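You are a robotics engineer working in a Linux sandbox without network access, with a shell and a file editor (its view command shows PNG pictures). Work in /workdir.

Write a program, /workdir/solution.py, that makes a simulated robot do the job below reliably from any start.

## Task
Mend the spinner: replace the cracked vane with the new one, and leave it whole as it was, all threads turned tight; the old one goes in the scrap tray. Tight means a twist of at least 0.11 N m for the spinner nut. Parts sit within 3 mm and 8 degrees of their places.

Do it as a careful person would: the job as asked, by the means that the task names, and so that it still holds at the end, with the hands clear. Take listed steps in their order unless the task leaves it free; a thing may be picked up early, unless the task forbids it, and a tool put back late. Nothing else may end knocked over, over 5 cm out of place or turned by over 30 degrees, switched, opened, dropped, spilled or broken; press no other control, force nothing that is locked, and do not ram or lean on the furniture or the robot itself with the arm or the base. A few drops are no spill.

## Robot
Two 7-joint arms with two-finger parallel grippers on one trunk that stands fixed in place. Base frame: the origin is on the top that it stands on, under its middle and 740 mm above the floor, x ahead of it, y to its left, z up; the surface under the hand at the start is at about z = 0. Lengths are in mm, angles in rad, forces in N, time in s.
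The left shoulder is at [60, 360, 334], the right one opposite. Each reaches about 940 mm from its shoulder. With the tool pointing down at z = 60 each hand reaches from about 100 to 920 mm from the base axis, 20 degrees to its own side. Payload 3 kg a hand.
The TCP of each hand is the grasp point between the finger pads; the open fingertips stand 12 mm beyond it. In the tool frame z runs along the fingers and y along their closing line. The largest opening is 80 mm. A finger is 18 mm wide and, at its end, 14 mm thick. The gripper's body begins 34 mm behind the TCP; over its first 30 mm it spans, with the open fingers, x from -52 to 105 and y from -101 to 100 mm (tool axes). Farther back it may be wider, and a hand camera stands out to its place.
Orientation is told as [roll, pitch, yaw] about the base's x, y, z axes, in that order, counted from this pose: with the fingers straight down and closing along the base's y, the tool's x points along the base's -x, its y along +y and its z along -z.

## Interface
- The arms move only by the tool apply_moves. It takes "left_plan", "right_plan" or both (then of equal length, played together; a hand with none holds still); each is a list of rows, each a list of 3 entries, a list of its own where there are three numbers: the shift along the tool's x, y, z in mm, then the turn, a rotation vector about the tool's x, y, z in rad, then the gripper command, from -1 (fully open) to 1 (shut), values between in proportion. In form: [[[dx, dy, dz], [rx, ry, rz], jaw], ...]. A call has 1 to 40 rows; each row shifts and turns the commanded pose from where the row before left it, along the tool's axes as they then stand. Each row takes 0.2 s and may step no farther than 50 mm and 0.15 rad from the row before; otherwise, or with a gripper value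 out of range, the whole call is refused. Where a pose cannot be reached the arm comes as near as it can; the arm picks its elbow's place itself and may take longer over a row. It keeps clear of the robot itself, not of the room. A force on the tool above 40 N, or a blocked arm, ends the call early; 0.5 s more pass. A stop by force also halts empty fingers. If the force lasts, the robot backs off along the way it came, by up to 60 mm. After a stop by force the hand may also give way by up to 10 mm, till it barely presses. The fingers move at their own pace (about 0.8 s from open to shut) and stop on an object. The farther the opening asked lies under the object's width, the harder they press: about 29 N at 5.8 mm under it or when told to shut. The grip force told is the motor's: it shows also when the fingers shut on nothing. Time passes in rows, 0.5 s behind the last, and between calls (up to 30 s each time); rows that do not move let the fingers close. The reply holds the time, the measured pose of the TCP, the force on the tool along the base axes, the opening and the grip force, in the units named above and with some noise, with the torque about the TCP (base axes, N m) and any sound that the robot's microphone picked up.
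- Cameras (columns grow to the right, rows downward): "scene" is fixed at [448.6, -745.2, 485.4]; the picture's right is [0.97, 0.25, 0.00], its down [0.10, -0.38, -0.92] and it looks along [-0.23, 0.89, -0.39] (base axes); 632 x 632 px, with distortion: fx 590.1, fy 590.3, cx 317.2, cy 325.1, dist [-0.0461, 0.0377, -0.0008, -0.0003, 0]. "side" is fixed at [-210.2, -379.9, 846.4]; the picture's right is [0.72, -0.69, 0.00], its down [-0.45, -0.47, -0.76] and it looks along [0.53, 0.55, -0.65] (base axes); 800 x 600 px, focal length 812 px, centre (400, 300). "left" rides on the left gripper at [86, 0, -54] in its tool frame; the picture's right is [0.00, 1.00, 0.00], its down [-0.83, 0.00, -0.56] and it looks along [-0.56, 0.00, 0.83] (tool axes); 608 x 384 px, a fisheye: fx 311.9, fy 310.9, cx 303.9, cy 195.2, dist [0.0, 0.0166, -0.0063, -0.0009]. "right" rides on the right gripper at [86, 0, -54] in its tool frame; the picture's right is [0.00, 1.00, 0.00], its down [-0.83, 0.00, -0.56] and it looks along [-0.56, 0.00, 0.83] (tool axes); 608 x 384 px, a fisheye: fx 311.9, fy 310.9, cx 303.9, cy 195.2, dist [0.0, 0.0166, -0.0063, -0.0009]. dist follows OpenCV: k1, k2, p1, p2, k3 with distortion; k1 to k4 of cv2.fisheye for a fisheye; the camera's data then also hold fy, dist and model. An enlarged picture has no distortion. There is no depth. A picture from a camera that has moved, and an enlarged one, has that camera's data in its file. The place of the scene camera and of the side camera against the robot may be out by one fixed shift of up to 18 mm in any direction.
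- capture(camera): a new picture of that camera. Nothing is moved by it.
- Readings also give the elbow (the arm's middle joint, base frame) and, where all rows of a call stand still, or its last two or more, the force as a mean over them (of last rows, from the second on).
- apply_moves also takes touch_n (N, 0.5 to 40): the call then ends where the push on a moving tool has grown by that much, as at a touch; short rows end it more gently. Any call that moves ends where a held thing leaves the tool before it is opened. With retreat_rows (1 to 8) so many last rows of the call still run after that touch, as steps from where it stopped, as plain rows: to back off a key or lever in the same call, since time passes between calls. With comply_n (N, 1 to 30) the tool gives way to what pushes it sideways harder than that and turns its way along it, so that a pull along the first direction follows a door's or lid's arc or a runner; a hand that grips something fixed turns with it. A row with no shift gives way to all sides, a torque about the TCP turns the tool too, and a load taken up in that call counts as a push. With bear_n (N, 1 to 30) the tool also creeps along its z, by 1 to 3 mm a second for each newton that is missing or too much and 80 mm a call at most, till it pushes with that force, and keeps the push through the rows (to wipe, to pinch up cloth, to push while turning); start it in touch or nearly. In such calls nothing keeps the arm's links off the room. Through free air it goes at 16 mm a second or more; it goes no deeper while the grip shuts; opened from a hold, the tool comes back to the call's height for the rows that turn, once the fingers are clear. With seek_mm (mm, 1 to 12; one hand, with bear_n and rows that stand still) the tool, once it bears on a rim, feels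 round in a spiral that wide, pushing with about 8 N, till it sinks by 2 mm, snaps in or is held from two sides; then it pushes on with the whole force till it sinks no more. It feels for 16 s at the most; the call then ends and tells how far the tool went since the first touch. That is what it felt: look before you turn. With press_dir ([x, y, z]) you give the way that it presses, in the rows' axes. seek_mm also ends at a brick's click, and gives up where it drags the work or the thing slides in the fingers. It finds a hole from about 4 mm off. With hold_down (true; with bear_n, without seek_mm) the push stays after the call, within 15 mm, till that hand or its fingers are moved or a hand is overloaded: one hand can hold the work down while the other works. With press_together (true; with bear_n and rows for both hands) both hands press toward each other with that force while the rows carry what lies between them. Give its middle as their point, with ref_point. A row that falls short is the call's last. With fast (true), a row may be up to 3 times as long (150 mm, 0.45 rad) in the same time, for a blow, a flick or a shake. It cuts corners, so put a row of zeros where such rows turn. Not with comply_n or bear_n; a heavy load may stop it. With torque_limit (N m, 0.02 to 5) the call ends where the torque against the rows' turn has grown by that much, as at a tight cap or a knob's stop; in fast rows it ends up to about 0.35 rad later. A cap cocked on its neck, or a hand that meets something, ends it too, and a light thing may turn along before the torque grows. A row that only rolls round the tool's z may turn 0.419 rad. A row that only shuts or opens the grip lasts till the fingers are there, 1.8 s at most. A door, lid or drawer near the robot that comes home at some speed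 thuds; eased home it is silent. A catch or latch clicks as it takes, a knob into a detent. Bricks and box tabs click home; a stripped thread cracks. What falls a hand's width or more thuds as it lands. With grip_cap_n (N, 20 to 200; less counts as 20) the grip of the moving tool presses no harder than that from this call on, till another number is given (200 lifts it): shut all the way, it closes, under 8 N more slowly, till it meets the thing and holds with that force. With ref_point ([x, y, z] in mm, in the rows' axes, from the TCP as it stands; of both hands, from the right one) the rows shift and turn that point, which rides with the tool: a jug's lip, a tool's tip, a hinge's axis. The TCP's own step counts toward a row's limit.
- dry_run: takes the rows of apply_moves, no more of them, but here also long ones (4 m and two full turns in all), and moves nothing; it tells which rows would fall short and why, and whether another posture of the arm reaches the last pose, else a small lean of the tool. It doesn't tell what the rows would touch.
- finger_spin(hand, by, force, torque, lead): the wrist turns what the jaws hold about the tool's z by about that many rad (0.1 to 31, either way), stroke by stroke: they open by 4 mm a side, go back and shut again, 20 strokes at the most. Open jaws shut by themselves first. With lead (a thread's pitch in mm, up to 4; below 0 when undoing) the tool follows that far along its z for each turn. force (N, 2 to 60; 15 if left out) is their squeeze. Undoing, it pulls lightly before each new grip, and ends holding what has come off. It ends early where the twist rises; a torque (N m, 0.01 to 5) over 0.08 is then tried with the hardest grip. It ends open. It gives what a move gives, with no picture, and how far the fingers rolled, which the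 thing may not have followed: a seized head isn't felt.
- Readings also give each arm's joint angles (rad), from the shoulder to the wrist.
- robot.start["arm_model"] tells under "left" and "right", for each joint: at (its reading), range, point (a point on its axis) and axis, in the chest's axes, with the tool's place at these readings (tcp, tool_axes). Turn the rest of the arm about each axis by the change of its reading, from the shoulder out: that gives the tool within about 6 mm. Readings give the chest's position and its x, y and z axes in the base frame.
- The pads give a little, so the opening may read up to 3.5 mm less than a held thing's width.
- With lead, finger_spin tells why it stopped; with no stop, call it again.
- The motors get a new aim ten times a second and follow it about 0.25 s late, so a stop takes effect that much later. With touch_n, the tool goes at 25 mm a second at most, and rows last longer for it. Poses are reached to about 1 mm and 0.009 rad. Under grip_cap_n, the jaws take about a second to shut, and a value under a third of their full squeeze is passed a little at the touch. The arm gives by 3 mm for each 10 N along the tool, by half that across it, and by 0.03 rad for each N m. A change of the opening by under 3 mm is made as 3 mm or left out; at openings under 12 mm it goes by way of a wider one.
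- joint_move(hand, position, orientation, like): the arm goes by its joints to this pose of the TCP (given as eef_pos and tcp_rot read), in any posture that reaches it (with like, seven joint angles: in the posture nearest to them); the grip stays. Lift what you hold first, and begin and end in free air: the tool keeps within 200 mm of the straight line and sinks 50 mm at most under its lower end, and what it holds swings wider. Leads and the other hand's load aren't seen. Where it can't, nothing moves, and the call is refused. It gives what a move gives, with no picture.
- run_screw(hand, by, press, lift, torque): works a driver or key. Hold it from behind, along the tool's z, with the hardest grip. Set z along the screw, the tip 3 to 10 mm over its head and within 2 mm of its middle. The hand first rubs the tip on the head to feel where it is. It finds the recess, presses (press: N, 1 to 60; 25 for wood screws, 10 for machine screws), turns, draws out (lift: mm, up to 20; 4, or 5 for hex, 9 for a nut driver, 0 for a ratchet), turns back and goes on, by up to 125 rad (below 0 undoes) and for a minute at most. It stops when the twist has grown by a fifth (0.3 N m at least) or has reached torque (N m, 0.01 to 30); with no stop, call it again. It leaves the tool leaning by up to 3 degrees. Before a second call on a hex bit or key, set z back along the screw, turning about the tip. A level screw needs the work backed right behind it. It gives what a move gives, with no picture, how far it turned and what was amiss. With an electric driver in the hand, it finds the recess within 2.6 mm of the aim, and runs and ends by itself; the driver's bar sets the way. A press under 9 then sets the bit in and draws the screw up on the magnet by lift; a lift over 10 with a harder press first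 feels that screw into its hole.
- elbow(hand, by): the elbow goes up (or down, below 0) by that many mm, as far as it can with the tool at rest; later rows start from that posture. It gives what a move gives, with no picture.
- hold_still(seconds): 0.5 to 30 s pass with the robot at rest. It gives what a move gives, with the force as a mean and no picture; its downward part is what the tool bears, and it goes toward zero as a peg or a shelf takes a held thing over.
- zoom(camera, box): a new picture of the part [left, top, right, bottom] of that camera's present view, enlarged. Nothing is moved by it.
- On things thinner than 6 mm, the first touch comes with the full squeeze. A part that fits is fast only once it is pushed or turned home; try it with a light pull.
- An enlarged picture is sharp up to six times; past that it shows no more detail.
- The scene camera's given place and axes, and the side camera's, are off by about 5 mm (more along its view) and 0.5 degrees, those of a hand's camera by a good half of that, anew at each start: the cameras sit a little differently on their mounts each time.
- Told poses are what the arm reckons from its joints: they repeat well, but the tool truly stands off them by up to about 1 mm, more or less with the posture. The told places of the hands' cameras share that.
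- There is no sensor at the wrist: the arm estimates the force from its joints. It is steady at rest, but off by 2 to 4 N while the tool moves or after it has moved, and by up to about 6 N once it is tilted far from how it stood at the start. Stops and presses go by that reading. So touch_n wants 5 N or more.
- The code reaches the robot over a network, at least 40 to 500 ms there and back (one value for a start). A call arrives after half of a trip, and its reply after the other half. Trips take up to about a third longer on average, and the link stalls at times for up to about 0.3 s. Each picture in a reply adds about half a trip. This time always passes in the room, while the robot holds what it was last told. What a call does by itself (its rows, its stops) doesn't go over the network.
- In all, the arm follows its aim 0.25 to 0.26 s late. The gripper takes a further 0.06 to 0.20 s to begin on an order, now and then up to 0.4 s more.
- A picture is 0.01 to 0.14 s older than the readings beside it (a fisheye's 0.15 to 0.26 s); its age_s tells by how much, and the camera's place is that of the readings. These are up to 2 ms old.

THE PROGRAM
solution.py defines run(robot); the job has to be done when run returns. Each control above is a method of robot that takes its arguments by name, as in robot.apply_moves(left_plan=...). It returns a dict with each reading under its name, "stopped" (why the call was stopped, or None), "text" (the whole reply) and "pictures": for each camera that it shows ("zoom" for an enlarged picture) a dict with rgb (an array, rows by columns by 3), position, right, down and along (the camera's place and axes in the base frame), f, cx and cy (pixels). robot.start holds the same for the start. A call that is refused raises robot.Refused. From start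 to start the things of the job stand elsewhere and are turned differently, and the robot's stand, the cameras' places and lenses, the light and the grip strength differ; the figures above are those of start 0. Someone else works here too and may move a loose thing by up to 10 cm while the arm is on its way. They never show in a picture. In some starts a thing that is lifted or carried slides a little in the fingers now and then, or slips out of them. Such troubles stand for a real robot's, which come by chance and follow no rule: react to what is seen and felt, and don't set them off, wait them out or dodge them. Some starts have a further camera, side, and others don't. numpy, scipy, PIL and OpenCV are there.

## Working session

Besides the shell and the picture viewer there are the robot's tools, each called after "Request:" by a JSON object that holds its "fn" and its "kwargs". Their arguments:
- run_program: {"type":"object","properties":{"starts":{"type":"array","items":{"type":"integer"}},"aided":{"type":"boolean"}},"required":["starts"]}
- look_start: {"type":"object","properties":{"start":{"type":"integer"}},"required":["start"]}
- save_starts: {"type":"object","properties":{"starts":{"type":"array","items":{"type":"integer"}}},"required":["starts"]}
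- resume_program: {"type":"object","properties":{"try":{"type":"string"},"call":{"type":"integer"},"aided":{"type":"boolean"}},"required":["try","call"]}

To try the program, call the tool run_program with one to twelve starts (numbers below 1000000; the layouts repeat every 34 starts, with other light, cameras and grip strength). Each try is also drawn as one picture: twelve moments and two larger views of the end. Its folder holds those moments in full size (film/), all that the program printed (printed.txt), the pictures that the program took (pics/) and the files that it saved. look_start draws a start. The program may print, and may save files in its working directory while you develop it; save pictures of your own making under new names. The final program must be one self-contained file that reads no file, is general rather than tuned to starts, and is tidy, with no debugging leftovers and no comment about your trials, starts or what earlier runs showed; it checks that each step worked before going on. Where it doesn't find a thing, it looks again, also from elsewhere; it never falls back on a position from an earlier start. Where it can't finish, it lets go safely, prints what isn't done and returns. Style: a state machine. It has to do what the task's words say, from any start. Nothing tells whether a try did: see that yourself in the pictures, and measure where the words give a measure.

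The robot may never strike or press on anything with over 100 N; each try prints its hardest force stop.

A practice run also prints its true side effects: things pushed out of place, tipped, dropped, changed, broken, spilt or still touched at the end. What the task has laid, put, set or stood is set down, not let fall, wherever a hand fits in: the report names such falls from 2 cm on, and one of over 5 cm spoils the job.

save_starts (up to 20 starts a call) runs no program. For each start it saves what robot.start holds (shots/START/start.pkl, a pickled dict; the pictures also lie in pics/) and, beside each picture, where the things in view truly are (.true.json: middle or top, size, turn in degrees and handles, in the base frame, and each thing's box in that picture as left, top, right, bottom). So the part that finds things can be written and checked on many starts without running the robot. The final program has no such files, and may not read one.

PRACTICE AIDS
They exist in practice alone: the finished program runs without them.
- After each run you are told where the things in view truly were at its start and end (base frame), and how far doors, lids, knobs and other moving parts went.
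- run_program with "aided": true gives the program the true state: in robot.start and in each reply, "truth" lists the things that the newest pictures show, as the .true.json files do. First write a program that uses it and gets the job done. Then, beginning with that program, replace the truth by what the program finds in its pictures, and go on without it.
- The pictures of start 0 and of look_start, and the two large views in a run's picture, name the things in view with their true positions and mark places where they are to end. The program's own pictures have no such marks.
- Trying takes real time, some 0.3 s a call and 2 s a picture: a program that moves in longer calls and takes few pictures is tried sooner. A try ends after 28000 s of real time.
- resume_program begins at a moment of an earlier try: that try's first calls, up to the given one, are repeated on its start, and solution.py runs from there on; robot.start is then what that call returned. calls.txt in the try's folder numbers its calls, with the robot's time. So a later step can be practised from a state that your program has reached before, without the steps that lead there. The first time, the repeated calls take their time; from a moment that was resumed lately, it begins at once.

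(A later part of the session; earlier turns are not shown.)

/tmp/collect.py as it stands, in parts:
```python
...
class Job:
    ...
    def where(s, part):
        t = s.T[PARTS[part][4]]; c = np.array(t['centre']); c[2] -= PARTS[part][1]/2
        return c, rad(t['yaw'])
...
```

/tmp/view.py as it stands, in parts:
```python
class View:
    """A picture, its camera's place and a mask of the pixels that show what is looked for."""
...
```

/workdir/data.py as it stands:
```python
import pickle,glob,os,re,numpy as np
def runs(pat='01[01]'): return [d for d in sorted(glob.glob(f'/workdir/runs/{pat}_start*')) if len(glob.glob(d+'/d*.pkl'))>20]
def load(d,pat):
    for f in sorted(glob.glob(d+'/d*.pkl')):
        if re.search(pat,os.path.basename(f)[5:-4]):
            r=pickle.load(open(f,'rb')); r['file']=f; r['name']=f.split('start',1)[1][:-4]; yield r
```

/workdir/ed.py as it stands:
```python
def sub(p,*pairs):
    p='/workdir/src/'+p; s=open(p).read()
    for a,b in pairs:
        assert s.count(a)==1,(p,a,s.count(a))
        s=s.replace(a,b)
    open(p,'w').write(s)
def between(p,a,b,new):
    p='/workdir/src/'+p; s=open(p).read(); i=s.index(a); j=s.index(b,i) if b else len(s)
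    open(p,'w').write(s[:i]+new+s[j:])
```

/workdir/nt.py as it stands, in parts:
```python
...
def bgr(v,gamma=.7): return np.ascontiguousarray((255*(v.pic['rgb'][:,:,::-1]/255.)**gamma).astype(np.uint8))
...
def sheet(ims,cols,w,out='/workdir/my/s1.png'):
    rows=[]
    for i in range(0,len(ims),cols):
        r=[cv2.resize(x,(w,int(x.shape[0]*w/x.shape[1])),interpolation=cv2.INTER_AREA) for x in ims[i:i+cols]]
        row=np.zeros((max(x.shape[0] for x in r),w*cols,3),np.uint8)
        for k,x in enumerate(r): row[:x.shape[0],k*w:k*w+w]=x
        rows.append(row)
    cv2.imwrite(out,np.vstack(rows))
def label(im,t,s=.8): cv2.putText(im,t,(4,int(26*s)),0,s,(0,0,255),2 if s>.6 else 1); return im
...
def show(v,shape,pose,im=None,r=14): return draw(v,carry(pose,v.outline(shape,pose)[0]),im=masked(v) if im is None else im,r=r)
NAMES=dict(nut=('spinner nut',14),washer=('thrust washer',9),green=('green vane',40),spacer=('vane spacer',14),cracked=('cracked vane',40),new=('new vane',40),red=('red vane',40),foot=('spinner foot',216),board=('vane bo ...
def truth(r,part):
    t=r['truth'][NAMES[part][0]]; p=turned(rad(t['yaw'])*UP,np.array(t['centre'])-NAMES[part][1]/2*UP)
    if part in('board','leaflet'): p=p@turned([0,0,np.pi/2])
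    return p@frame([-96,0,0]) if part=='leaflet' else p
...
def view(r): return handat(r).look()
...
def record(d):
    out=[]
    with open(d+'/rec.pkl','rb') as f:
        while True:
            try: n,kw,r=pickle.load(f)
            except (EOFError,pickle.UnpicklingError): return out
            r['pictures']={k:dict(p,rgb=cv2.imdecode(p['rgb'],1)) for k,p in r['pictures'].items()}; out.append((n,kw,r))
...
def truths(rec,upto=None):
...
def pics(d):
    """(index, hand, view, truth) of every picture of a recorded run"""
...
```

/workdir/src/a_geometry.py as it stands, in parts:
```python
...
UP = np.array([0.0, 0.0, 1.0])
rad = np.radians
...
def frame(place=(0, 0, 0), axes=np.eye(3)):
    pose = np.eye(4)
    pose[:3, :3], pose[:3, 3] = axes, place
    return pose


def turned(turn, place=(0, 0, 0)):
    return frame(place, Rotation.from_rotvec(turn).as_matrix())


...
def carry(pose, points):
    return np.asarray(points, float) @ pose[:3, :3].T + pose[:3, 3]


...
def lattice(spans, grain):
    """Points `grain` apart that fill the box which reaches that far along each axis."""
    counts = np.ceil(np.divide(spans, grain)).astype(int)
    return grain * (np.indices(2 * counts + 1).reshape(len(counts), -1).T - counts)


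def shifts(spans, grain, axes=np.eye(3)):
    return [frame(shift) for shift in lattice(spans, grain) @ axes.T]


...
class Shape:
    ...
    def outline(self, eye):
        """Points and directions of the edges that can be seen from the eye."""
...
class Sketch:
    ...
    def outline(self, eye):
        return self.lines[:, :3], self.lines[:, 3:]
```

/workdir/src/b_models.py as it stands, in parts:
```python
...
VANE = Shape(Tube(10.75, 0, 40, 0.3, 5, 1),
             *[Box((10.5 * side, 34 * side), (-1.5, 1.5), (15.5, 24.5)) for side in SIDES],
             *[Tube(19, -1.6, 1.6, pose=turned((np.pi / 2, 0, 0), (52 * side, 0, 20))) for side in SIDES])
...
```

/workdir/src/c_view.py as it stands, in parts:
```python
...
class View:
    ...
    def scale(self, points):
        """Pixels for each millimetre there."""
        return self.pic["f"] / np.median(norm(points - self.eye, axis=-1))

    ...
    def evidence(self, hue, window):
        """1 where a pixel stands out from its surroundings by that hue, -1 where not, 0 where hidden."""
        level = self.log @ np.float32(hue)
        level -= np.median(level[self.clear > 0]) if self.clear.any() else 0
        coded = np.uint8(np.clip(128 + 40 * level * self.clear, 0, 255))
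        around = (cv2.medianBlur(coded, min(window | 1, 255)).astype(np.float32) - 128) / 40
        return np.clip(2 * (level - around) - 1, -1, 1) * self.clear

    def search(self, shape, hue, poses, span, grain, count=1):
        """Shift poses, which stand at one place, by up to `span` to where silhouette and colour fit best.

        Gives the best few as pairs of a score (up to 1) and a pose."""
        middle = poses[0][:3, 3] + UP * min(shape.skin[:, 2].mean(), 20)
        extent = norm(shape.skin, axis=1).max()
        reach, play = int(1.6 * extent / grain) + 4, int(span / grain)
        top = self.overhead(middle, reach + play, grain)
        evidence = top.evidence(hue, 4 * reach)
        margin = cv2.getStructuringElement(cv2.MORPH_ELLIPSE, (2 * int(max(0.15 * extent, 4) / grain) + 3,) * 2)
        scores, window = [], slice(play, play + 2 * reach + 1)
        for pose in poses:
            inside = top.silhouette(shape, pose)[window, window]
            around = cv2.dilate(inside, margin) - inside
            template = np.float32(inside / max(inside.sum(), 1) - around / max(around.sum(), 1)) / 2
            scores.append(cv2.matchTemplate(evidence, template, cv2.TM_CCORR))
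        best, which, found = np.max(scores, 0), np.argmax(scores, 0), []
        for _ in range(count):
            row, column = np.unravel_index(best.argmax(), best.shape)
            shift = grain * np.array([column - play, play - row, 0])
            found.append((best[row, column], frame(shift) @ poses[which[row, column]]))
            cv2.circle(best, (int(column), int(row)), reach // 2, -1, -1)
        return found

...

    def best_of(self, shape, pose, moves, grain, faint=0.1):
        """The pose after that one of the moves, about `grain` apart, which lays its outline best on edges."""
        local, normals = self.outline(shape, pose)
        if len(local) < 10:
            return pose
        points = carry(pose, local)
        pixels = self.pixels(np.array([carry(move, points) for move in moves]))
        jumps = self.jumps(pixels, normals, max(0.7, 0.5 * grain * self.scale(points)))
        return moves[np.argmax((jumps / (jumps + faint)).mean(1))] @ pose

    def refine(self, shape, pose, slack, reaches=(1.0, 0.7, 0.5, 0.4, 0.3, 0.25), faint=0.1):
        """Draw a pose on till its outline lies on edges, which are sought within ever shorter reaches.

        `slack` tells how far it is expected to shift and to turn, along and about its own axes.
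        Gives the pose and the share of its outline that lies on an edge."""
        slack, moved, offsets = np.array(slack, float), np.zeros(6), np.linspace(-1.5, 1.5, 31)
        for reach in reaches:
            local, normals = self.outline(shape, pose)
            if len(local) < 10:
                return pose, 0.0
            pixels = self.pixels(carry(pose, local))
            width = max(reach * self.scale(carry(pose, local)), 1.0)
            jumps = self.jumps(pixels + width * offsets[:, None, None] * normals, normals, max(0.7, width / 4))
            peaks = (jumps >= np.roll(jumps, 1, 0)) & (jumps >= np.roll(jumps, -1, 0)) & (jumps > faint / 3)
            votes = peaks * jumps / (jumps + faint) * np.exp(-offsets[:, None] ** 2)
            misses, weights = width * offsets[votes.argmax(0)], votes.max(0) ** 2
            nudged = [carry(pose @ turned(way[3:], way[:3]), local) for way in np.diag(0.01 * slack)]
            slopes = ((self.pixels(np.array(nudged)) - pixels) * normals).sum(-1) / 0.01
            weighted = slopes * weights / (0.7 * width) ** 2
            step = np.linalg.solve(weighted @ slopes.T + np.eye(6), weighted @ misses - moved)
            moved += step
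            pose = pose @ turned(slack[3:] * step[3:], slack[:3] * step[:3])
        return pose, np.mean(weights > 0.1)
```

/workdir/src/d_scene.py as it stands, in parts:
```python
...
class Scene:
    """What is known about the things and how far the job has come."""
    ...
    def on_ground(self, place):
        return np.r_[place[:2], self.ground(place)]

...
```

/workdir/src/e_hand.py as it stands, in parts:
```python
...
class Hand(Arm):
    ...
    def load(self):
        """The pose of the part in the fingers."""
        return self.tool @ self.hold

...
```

```bash
cd /workdir; grep -h "^DROP" runs/015_*/log.txt | sed 's/DROP //; s/\.0//g; s/, / /g; s/ vane//' | sort; grep -h "^TILT" runs/015_*/log.txt | sort -k2,2n | cut -c1-60| sed 's/\.0//g' ; grep -h "^skip" runs/015_*/log.txt | cut -c1-100
```

```text
cracked [200 103 218] [198 102 20] -18 0
cracked [299 -152 291] [288 -177 24] 176 180
cracked [310 -156 290] [354 -1 10] 88 90
cracked [323 -303 289] [306 -238 20] -125 96
cracked [352 -273 290] [297 -172 14] -82 90
cracked [371 -280 290] [319 -227 23] -62 97
cracked [379 -196 289] [371 -156 24] -75 0
cracked [400 -376 291] [397 -356 10] -4 90
cracked [427 -377 77] [426 -376 20] -119 0
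cracked [477 -376 289] [451 -301 20] -106 0
green [228 23 112] [225 26 20] -99 0
green [270 -102 290] [161 -144 10] -14 90
green [301 123 146] [340 73 11] -99 90
green [302 -193 289] [321 -45 18] -36 78
green [302 149 219] [315 169 10] -77 90
green [307 31 290] [294 43 11] -66 90
green [308 185 290] [268 156 17] -63 68
green [327 150 290] [397 44 10] -78 90
green [332 272 290] [293 207 32] -69 4
green [467 -339 291] [260 -227 24] -167 95
green [500 -377 290] [467 -316 20] -146 0
new [213 162 290] [255 237 23] -94 5
new [271 105 273] [318 144 10] -73 90
new [275 237 291] [307 209 23] 90 175
new [297 242 290] [315 311 29] -81 0
new [299 333 188] [299 332 29] -91 0
new [311 267 256] [366 282 19] -107 90
new [315 200 290] [327 274 29] -98 0
new [315 314 222] [313 315 29] -87 0
new [319 301 291] [322 360 19] -84 90
new [323 309 291] [336 344 29] -95 0
new [338 -10 290] [447 194 19] -92 90
new [343 396 290] [342 396 29] -102 0
nut [225 175 49] [226 175 7] -54 0
nut [225 66 290] [198 54 7] -56 0
nut [228 77 290] [221 78 214] -102 0
nut [236 100 290] [231 97 10] 19 41
nut [238 101 290] [294 135 7] 33 0
nut [250 125 186] [250 127 7] 18 0
nut [250 49 221] [238 43 7] -40 0
nut [276 26 152] [274 25 7] -69 0
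nut [300 -25 49] [300 -26 7] -29 0
nut [300 26 187] [309 23 7] -42 0
nut [303 93 290] [329 115 214] -67 0
nut [493 340 290] [656 309 7] -122 180
spacer [229 170 290] [238 105 7] -167 0
spacer [274 136 290] [-558 10 -733] -59 180
spacer [293 14 290] [311 -6 143] -76 0
spacer [294 262 290] [180 244 9] -97 90
spacer [303 49 211] [308 51 7] -19 0
spacer [318 168 290] [328 114 143] -58 0
spacer [327 74 131] [326 76 7] -79 0
spacer [362 161 290] [358 89 7] -44 0
spacer [385 369 290] [345 303 16] -36 0
spacer [427 401 175] [461 484 9] -25 90
spacer [427 426 136] [425 425 16] -28 0
washer [175 61 291] [126 28 194] -84 0
washer [249 175 187] [254 196 5] -104 0
washer [250 -0 186] [236 -2 5] -93 0
washer [254 -40 290] [281 -7 5] -163 180
washer [269 -26 291] [241 -38 13] 42 90
washer [300 -0 222] [313 -9 5] -59 0
washer [300 100 48] [298 102 5] -80 0
washer [311 8 289] [438 -57 5] 144 180
washer [466 -231 292] [438 -187 5] -150 0
washer [501 -349 48] [493 -357 5] 164 0
TILT -35 17.8 [400, -350, 15] stopped in row 1 (right 
TILT -35 unreachable
TILT -35 unreachable
TILT -30 0.1 [475, -325, -3] None 
TILT -30 the right arm fell short
TILT -30 unreachable
TILT -30 unreachable
TILT -30 unreachable
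TILT -30 unreachable
TILT -30 unreachable
TILT -25 14.9 [400, -350, 15] stopped in row 1 (right 
TILT -25 15.2 [474, -376, 15] stopped in row 1 (right 
TILT -25 2.8 [474, -299, 15] stopped in row 1 (right h
TILT -25 unreachable
TILT -25 unreachable
TILT -20 unreachable
TILT -20 unreachable
TILT -20 unreachable
TILT -20 unreachable
TILT -20 unreachable
TILT -20 unreachable
TILT 45 18.4 [276, -375, 16] stopped in row 1 (right h
TILT 45 42 [426, -374, 41] stopped in row 1 (right h
TILT 50 15.6 [276, -375, 15] stopped in row 1 (right h
TILT 50 21.2 [275, -375, 19] stopped in row 1 (right h
TILT 50 42.3 [425, -375, 41] stopped in row 1 (right h
TILT 55 17.8 [278, -375, 16] stopped in row 1 (right h
TILT 55 20.6 [276, -375, 20] stopped in row 1 (right h
TILT 55 23.6 [276, -375, 23] stopped in row 1 (right h
TILT 55 41.7 [426, -325, 42] stopped in row 1 (right h
TILT 55 unreachable
TILT 60 23.7 [425, -300, 23] stopped in row 1 (right h
TILT 60 23.8 [275, -375, 22] stopped in row 1 (right h
TILT 60 23.8 [350, -350, 22] stopped in row 1 (right h
TILT 60 26.8 [276, -351, 25] stopped in row 1 (right h
TILT 60 44.7 [425, -375, 43] stopped in row 1 (right h
TILT 65 29.6 [276, -375, 28] stopped in row 1 (right h
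TILT 65 32.4 [274, -375, 30] stopped in row 1 (right h
TILT 65 35.7 [425, -299, 35] stopped in row 1 (right h
TILT 65 42 [425, -325, 43] stopped in row 1 (right h
TILT 70 36.2 [276, -375, 34] stopped in row 1 (right h
TILT 70 36.3 [275, -375, 34] stopped in row 1 (right h
TILT 80 44.3 [275, -350, 44] stopped in row 1 (right h
TILT 80 44.8 [276, -375, 43] stopped in row 1 (right h
TILT 80 44.8 [276, -375, 44] stopped in row 1 (right h
TILT 80 44.9 [276, -375, 43] stopped in row 1 (right h
TILT 80 45.6 [276, -375, 43] stopped in row 1 (right h
TILT 80 stopped in row 21 (right hand): the arm was blocked;
TILT 80 stopped in row 5 (right hand): the force on the tool
skip green vane the fingers did not close on the green vane
skip spacer stopped in row 11 (left hand): the force on the tool changed by as much as was asked; th
skip cracked vane stopped in row 9 (right hand): the force on the tool changed by as much as was ask
skip washer stopped in row 2 (right hand): the force on the tool changed by as much as was asked; th
skip washer stopped in row 2 (right hand): the force on the tool changed by as much as was asked; th
skip new vane stopped in row 24 (right hand): the arm was blocked (forearm on something outside); th
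skip spacer stopped in row 25 (right hand): the arm was blocked (hand on something outside); the com
skip cracked vane the right arm fell short
skip green vane stopped in row 20 (right hand): the arm was blocked (forearm on something outside); 
```

```bash
cd /workdir && cat > dd.py <<'E'
from nt import *
KEY={'nut':'nut','washer':'washer','green vane':'green','spacer':'spacer','cracked vane':'cracked','new vane':'new'}
def drops(pat='015'):
    """each marked picture: dict(run, tag, part, view, truth, hand)"""
    for d in sorted(glob.glob(f'/workdir/runs/{pat}_start*')):
        rec=record(d); marks={i+1:kw['tag'] for i,(n,kw,r) in enumerate(rec) if n=='mark'}
        for i,h,v,T in pics(d):
            if i in marks:
                k=KEY[marks[i][1]]; j=i
                if marks[i][0]=='tile':
                    j=next((m for m in marks if m>i and marks[m][0]!='tile' and marks[m][1]==marks[i][1]),i); T=truths(rec,j+1)
                yield dict(run=d.split('start')[1],i=i,tag=marks[i][0],part=k,pic=v.pic,clear=v.clear.astype(np.uint8),truth=T['truth'],stance=h.stance)
def getview(r): v=View(r['pic']); v.clear=r['clear'].astype(np.float32); return v
if __name__=='__main__':
    os.makedirs('drops',exist_ok=True)
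    for r in drops(): pickle.dump(r,open(f"drops/{r['part']}_{r['run']}_{r['i']:03d}_{r['tag']}.pkl",'wb'))
def dload(pat):
    for f in sorted(glob.glob(f'/workdir/drops/{pat}.pkl')):
        r=pickle.load(open(f,'rb')); r['name']=os.path.basename(f)[:-4]; r['t']=r['truth'][NAMES[r['part']][0]]; yield r
E
python3 dd.py; ls drops | wc -l; cat > n8.py <<'E'
from dd import *
ims=[]; seen=set()
for r in dload('*hover'):
    if r['t']['tilt']>3 and (r['run'],r['part']) not in seen:
        seen.add((r['run'],r['part'])); ims.append(label(cv2.resize(bgr(getview(r)),(300,300)),f"{r['part']} {r['run']} t{r['t']['tilt']:.0f}",.6))
sheet(ims,7,220); print(len(ims))
E
rm -f my/s1.png; python3 n8.py
```

```text
263
22
```

View /workdir/my/s1.png

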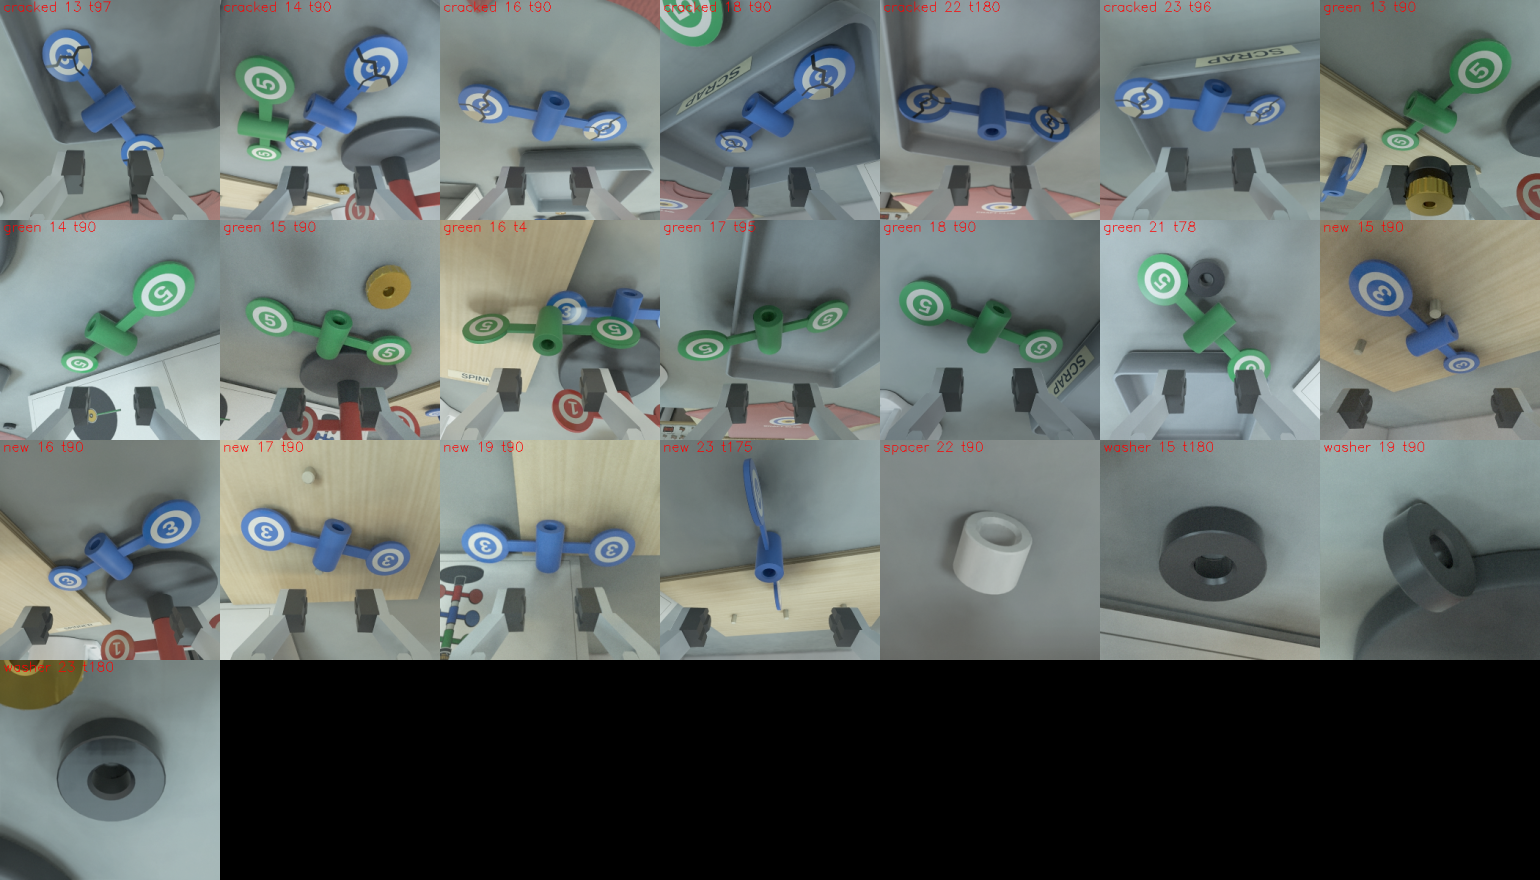

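```bash
cd /workdir && cp -r src old/src2 && python3 - <<'E'
from ed import *
sub('c_view.py',
('''        middle = poses[0][:3, 3] + UP * min(shape.skin[:, 2].mean(), 20)
        extent = norm(shape.skin, axis=1).max()
''','''        skin = carry(poses[0], shape.skin)
        middle = (skin.min(0) + skin.max(0)) / 2
        extent = norm(skin - middle, axis=1).max()
'''),
('''        return np.clip(2 * (level - around) - 1, -1, 1) * self.clear
''','''        return np.where(self.clear > 0, np.clip(2 * (level - around) - 1, -1, 1), np.float32(-0.7))
'''),
('''"""1 where a pixel stands out from its surroundings by that hue, -1 where not, 0 where hidden."""''','''"""From 1 where a pixel stands out from its surroundings by that hue to -1 where it does not."""'''))
between('c_view.py','    def best_of(self','    def refine','''    def try_moves(self, shape, pose, moves, grain, faint=0.1):
        """Find which of the moves, about `grain` apart, lays the outline best on edges; gives a score and the pose."""
        local, normals = self.outline(shape, pose)
        if len(local) < 10:
            return 0.0, pose
        points = carry(pose, local)
        pixels = self.pixels(points @ moves[:, :3, :3].transpose(0, 2, 1) + moves[:, None, :3, 3])
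        jumps = self.jumps(pixels, normals, max(0.7, 0.5 * grain * self.scale(points)))
        scores = (jumps / (jumps + faint)).mean(1)
        return scores.max(), moves[scores.argmax()] @ pose

    def best_of(self, shape, pose, moves, grain, faint=0.1):
        return self.try_moves(shape, pose, np.array(moves), grain, faint)[1]

''')
sub('a_geometry.py',('''    return [frame(shift) for shift in lattice(spans, grain) @ axes.T]
''','''    return np.array([frame(shift) for shift in lattice(spans, grain) @ axes.T])
'''))
E
cat > n9.py <<'E'
from dd import *
import sys
def middle(part,pose): return carry(pose,part.height/2*UP)
def resting(part,place,lean,yaw,roll=0):
    pose=turned(rad(yaw)*UP)@turned((0,rad(roll),0))@turned((rad(lean),0,0))@frame(-part.height/2*UP)
    return frame(place-carry(pose,part.shape.skin)[:,2].min()*UP)@pose
def identify(part,view,place):
    if part.bladed:
        groups=[[resting(part,place,lean,yaw,roll) for yaw in range(0,180,4)] for lean,roll in((0,0),(90,0),(90,-18),(90,18))]
        tries=[view.search(VANE,part.hue,g,20,1)[0] for g in groups]
        out=[]
        for sc,p in sorted(tries,key=lambda x:-x[0])[:3]:
            p,sh=view.refine(VANE,p,(4,4,4,.2,.1,.1),(5,4,3,3,2,2,1.5,1,.7,.5,.4)); out.append((sh,sc,p))
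    else:
        leans=(0,41,90,180) if part.name=='nut' else (0,90)
        poses=[resting(part,place,lean,yaw) for lean in leans for yaw in (range(0,360,15) if lean%180 else [0])]
        mv=shifts((9,9,0),.7)
        tries=[view.try_moves(part.shape,p,mv,.7) for p in poses]
        out=[]
        for sc,p in sorted(tries,key=lambda x:-x[0])[:4]:
            p,sh=view.refine(part.shape,p,(1.5,1.5,1.5,.08,.08,0),(1.5,1.2,1,.7,.5,.4,.3)); out.append((sh,sc,p))
    out.sort(key=lambda x:-x[0]); return out
if __name__=='__main__':
  rng=np.random.default_rng(0); ims=[]; ok=[]
  for r in dload(sys.argv[1]):
    t=r['t']; c=np.array(t['centre'])
    if r['tag']=='tile' or c[2]>60 or c[2]<0: continue
    sc=Scene(); part=getattr(sc,r['part'])
    for k in('board','tray','foot'): getattr(sc,k).pose=truth(r,k)*1 if NAMES[k][0] in r['truth'] else frame((2000,0,0))
    sc.tray.pose[2,3]=0
    v=getview(r); t0=time.time(); out=identify(part,v,sc.on_ground(c+[*rng.uniform(-5,5,2),0])); sh,s,p=out[0]
    lean=np.degrees(np.arccos(np.clip(p[2,2],-1,1))); tt=t['tilt']
    dl=abs(lean-tt) if r['part']=='nut' else min(abs(lean-tt),abs(180-lean-tt)); e=middle(part,p)-c
    bad=dl>8 or norm(e)>(4 if r['tag']=='hover' else 7); ok.append((bad,sh))
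    if bad or sh<.5:
        print(r['name'].ljust(26),'BAD' if bad else 'low',tt,round(lean),e.round(1),[(round(float(a),2),round(float(b),2)) for a,b,_ in out],round(time.time()-t0,1))
        ims.append(label(cv2.resize(show(v,part.shape,p,r=20),(400,400)),r['name'],.6))
  ok=np.array(ok); print(len(ok),ok[:,0].sum(),np.percentile(ok[ok[:,0]==0,1],[0,5,20,50]).round(2))
  if ims: sheet(ims[:20],5,300,sys.argv[2])
E
rm -f my/s1.png my/s2.png; (python3 n9.py '[cgn][re][aew]*' my/s1.png > o1.txt 2>&1 & python3 n9.py '[nsw][upa]*' my/s2.png > o2.txt 2>&1; wait); cat o1.txt o2.txt
```

```text
green_15_146_hover         low 90 90 [ 1.4  3.7 -0.5] [(0.41, 0.63), (0.32, 0.41), (0.25, 0.46)] 0.9
new_23_037_hover           BAD 175 5 [ 1.3  5.6 -3.2] [(0.42, 0.58), (0.16, 0.33), (0.15, 0.32)] 0.9
93 1.0 [0.41 0.66 0.76 0.82]
nut_19_071_far             BAD 180 1 [-5.3  0.7  0.2] [(0.71, 0.62), (0.64, 0.58), (0.53, 0.54), (0.51, 0.54)] 1.0
71 1.0 [0.52 0.62 0.78 0.86]
```

```bash
cd /workdir; ls; wc -l src/*; cat src/a_geometry.py src/b_models.py
```

```text
__pycache__
a1.py
build.sh
data.py
dd.py
drops
dsheet.py
e1.py
e2.py
e3.py
e4.py
e5.py
ed.py
kin.py
lg.py
lib0.py
mock.py
my
n1.py
n2.py
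n3.py
n4.py
n5.py
n6.py
n7.py
n8.py
n9.py
nt.py
o1.txt
o2.txt
old
pics
runs
sheet.py
shots
slides.py
solution.py
src
start0
t1.py
t10.py
t11.py
t2.py
t3.py
t4.py
t5.py
t6.py
t7.py
t8.py
t9.py
tr.py
vt.py
x1.py
x2.py
  179 src/a_geometry.py
   53 src/b_models.py
  144 src/c_view.py
  229 src/d_scene.py
  252 src/e_hand.py
  359 src/f_job.py
   86 src/z_dev.py
 1302 total
"""Mend the spinner: swap its cracked vane for the new one and screw the nut tight again.

Lengths are in mm and angles in rad. A pose is a 4 x 4 matrix, and a hold is the pose of a part in
the tool's frame. A stance is how the tool stands: x, y, z, the heading toward which the hand leans,
and how far it leans. Things are found by laying their models over the pictures of the hand cameras.
"""
import copy

import cv2
import numpy as np
from numpy.linalg import inv, norm
from scipy.spatial.transform import Rotation

UP = np.array([0.0, 0.0, 1.0])
rad = np.radians


class Trouble(Exception):
    """A step did not go as it should."""


# ---------------------------------------------------------------- geometry

def wrap(angle, period=2 * np.pi):
    return (angle + period / 2) % period - period / 2


def heading(yaw):
    return np.array([np.cos(yaw), np.sin(yaw), 0.0])


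def frame(place=(0, 0, 0), axes=np.eye(3)):
    pose = np.eye(4)
    pose[:3, :3], pose[:3, 3] = axes, place
    return pose


def turned(turn, place=(0, 0, 0)):
    return frame(place, Rotation.from_rotvec(turn).as_matrix())


def yaw_of(pose):
    return np.arctan2(pose[1, 0], pose[0, 0])


def carry(pose, points):
    return np.asarray(points, float) @ pose[:3, :3].T + pose[:3, 3]


def tool_pose(stance, roll=0.0):
    axes = Rotation.from_euler("xyz", [roll, stance[4], stance[3]]).as_matrix()
    return frame(stance[:3], axes * [-1, 1, -1])


def at_height(stance, z):
    return np.r_[stance[:2], z, stance[3:]]


def lattice(spans, grain):
    """Points `grain` apart that fill the box which reaches that far along each axis."""
    counts = np.ceil(np.divide(spans, grain)).astype(int)
    return grain * (np.indices(2 * counts + 1).reshape(len(counts), -1).T - counts)


def shifts(spans, grain, axes=np.eye(3)):
    return np.array([frame(shift) for shift in lattice(spans, grain) @ axes.T])


def turns(pivot, axis, degrees):
    return [turned(angle * axis, pivot) @ frame(-pivot) for angle in rad(degrees)]


def spun(pose, degrees):
    """The pose turned about the vertical by each of these angles."""
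    return [turn @ pose for turn in turns(pose[:3, 3], UP, degrees)]


def segment(start, end):
    """Points along a line, each with its direction."""
    way = np.subtract(end, start, dtype=float)
    count = int(np.ceil(2 * np.sqrt(norm(way))))
    shares = (np.arange(count)[:, None] + 0.5) / count
    return np.hstack([start + shares * way, np.tile(way / norm(way), (count, 1))])


def circle(radius, z):
    """Points round the z axis, each with its direction."""
    angles = np.linspace(0, 2 * np.pi, int(14 * np.sqrt(radius)), endpoint=False)
    cos, sin, zero = np.cos(angles), np.sin(angles), 0 * angles
    return np.stack([radius * cos, radius * sin, zero + z, -sin, cos, zero], 1)


class Tube:
    """A cylinder along z with bevelled ends and, if wanted, a countersunk bore."""

    def __init__(self, radius, bottom, top, bevel=0.0, bore=0.0, sink=0.0, pose=np.eye(4)):
        self.radius, self.bottom, self.top = radius, bottom, top
        self.bevel, self.bore, self.sink, self.pose = bevel, bore, sink, pose
        heights = np.linspace(bottom, top, 2 + int(top - bottom) // 40)
        self.skin = np.vstack([circle(radius, z)[:, :3] for z in heights])

    def distance(self, points):
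        r, z = np.hypot(points[..., 0], points[..., 1]), points[..., 2]
        ends, wall = np.maximum(self.bottom - z, z - self.top), r - self.radius
        gaps = [ends, wall, 0.707 * (ends + wall + self.bevel)]
        if self.bore:
            gaps += [self.bore - r, 0.707 * (ends + self.bore - r + self.sink)]
        return np.max(gaps, 0)

    def edges(self, eye):
        rims = {(self.radius, self.bevel), (self.radius - self.bevel, 0)}
        if self.bore:
            rims |= {(self.bore, self.sink), (self.bore + self.sink, 0)}
        lines = [circle(r, z) for r, depth in sorted(rims) for z in (self.bottom + depth, self.top - depth)]
        if norm(eye[:2]) > self.radius:
            spread = np.arccos(self.radius / norm(eye[:2]))
            for angle in np.arctan2(eye[1], eye[0]) + spread * np.array([-1, 1]):
                flank = self.radius * heading(angle)
                lines.append(segment(flank + self.bottom * UP, flank + self.top * UP))
        return np.vstack(lines)


class Box:
    def __init__(self, xs, ys, zs, pose=np.eye(4)):
        self.low, self.high = np.sort([xs, ys, zs]).T.astype(float)
        self.pose = pose
        corners = np.array([np.where(pick, self.high, self.low) for pick in np.ndindex(2, 2, 2)])
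        self.lines = np.vstack([segment(corners[i], corners[i + bit])
                                for i in range(8) for bit in (1, 2, 4) if not i & bit])
        self.skin = np.vstack([corners, self.lines[:, :3]])

    def distance(self, points):
        return np.maximum(self.low - points, points - self.high).max(-1)

    def edges(self, eye):
        return self.lines


class Shape:
    """A rigid group of tubes and boxes."""

    def __init__(self, *solids):
        self.solids = solids
        self.skin = np.vstack([carry(solid.pose, solid.skin) for solid in solids])

    def __add__(self, other):
        return Shape(*self.solids, *other.solids)

    def at(self, pose):
        solids = [copy.copy(solid) for solid in self.solids]
        for solid in solids:
            solid.pose = pose @ solid.pose
        return Shape(*solids)

    def distance(self, points):
        return np.min([solid.distance(carry(inv(solid.pose), points)) for solid in self.solids], 0)

    def gap(self, other):
        return min(self.distance(other.skin).min(), other.distance(self.skin).min())

    def outline(self, eye):
        """Points and directions of the edges that can be seen from the eye."""
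        lines = [(solid.pose, solid.edges(carry(inv(solid.pose), eye))) for solid in self.solids]
        points = np.vstack([carry(pose, line[:, :3]) for pose, line in lines])
        tangents = np.vstack([line[:, 3:] @ pose[:3, :3].T for pose, line in lines])
        rays = (eye - points) / norm(eye - points, axis=1)[:, None]
        steps = np.r_[0.3, 0.6, 1.0, 1.5, 2:20, 20:70:2]
        shown = self.distance(points + steps[:, None, None] * rays).min(0) > -0.04
        return points[shown], tangents[shown]


class Sketch:
    """Straight edges that are always in sight."""

    def __init__(self, ends):
        self.lines = np.vstack([segment(start, end) for start, end in ends])

    def outline(self, eye):
        return self.lines[:, :3], self.lines[:, 3:]


# ---------------------------------------------------------------- models

SIDES = (-1, 1)
TIP_HEIGHT = 217.0
NUT_SEAT, NUT_FREE = 201.0, 206.5  # the nut's underside when it is home, and when it has left the thread
LEAD = 1.0
SAFE_HEIGHT = 290.0  # up here the tool and what it holds pass over everything

VANE = Shape(Tube(10.75, 0, 40, 0.3, 5, 1),
             *[Box((10.5 * side, 34 * side), (-1.5, 1.5), (15.5, 24.5)) for side in SIDES],
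             *[Tube(19, -1.6, 1.6, pose=turned((np.pi / 2, 0, 0), (52 * side, 0, 20))) for side in SIDES])
HUB_TOP = Shape(Tube(10.75, 36, 40, 0.3, 5, 1))
SPACER = Shape(Tube(8.75, 0, 14, 0.3, 5, 1))
WASHER = Shape(Tube(13.75, 0, 9, 0.4, 5, 1))
NUT = Shape(Tube(12.8, 5, 14, 0.4, 3.35, 0.8), Tube(7, 0, 5, 0, 3.35))
FOOT = Shape(Tube(60, 0, 12))
TIP = Shape(Tube(4.25, 190, 201, 1), Tube(3, 199, TIP_HEIGHT, 1.1))
TIP_FACE = Shape(Tube(1.9, TIP_HEIGHT - 0.1, TIP_HEIGHT))
MAST = Shape(Tube(14, 0, TIP_HEIGHT), Box((-71, 71), (-3, 3), (0, 190)))
BOARD = Shape(Box((-150, 150), (-110, 110), (0, 9)))
PEGS = Shape(*[Tube(4, 9, 23, pose=frame((x, 0, 0))) for x in (-85, 0, 85)])
TRAY = Shape(*[Box((-95, 95), (72 * side, 75 * side), (0, 30)) for side in SIDES],
             *[Box((92 * side, 95 * side), (-75, 75), (0, 30)) for side in SIDES])
TRAY_FLOOR = Shape(Box((-92, 92), (-72, 72), (0, 4)))
SLOPE = turned((0, rad(-57), 0))
LEAFLET = Shape(Box((0, 315), (-210, 210), (-3, 0), SLOPE))
LEAFLET_HEM = Shape(Box((0, 40), (-210, 210), (-3, 0), SLOPE))
LEAFLET_STAND = Shape(Box((-8, 320), (-218, 218), (-200, 8), SLOPE))
TRUNK = Shape(Box((-80, 80), (-45, 45), (0, 115)), Box((-120, 10), (-30, 30), (0, 260)),
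              *[Tube(85, 0, 260, pose=frame((60, 360 * side, 0))) for side in SIDES])
WALLS = Shape(Box((690, 790), (-600, 600), (0, 600)), Box((0, 700), (555, 655), (0, 600)))
HAND_BODY = Shape(Box((-52, 0), (-17, 17), (-80, -40)), Box((78, 108), (-16, 16), (-80, -46)), Tube(55, -270, -90))
PAD_EDGES = Sketch(np.array(edge) * (1, side, 1) for side in SIDES for edge in (
    [(9.3, 42, 9.05), (9.3, 47, 9.05)], [(9.3, 48.4, 5.65), (9.3, 48.4, -4.35)],
    [(7.3, 47.6, -5.35), (-8.3, 47.6, -5.35)], [(-9.1, 46.5, -5.35), (-9.1, 41, -5.35)]))

# Weights for the logarithms of red, green and blue that make a thing stand out from the bench.
BLUE, GREEN, RED = (-2, 0, 2), (-1.2, 2.4, -1.2), (2, -1, -1)
BRASS, BLACK, WHITE = (1, 0.6, -1.6), (-0.5, -0.5, -0.5), (0, 0, 3.5)
WOOD, PAPER, SHADE = (2, 1, -3), (1.3, 1.3, 1.3), (-1, -1, -1)


def gripper(opening):
    """The fingers at that opening and the palm, in the tool's frame."""
    solids = [Box((-22, 22), (y, y + 34), (-64, -34)) for y in range(-102, 100, 34)]
    for side in SIDES:
        pad = side * opening / 2
        link = turned((rad(24) * side, 0, 0), (0, pad + 7.5 * side, -7))
        solids += [Box((-9.3, 9.3), (pad + 0.5 * side, pad + 14 * side), (-7.5, 9.5)),
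                   Box((-10, 10), (-side, 12 * side), (-36, 3), link)]
    return Shape(*solids)
```

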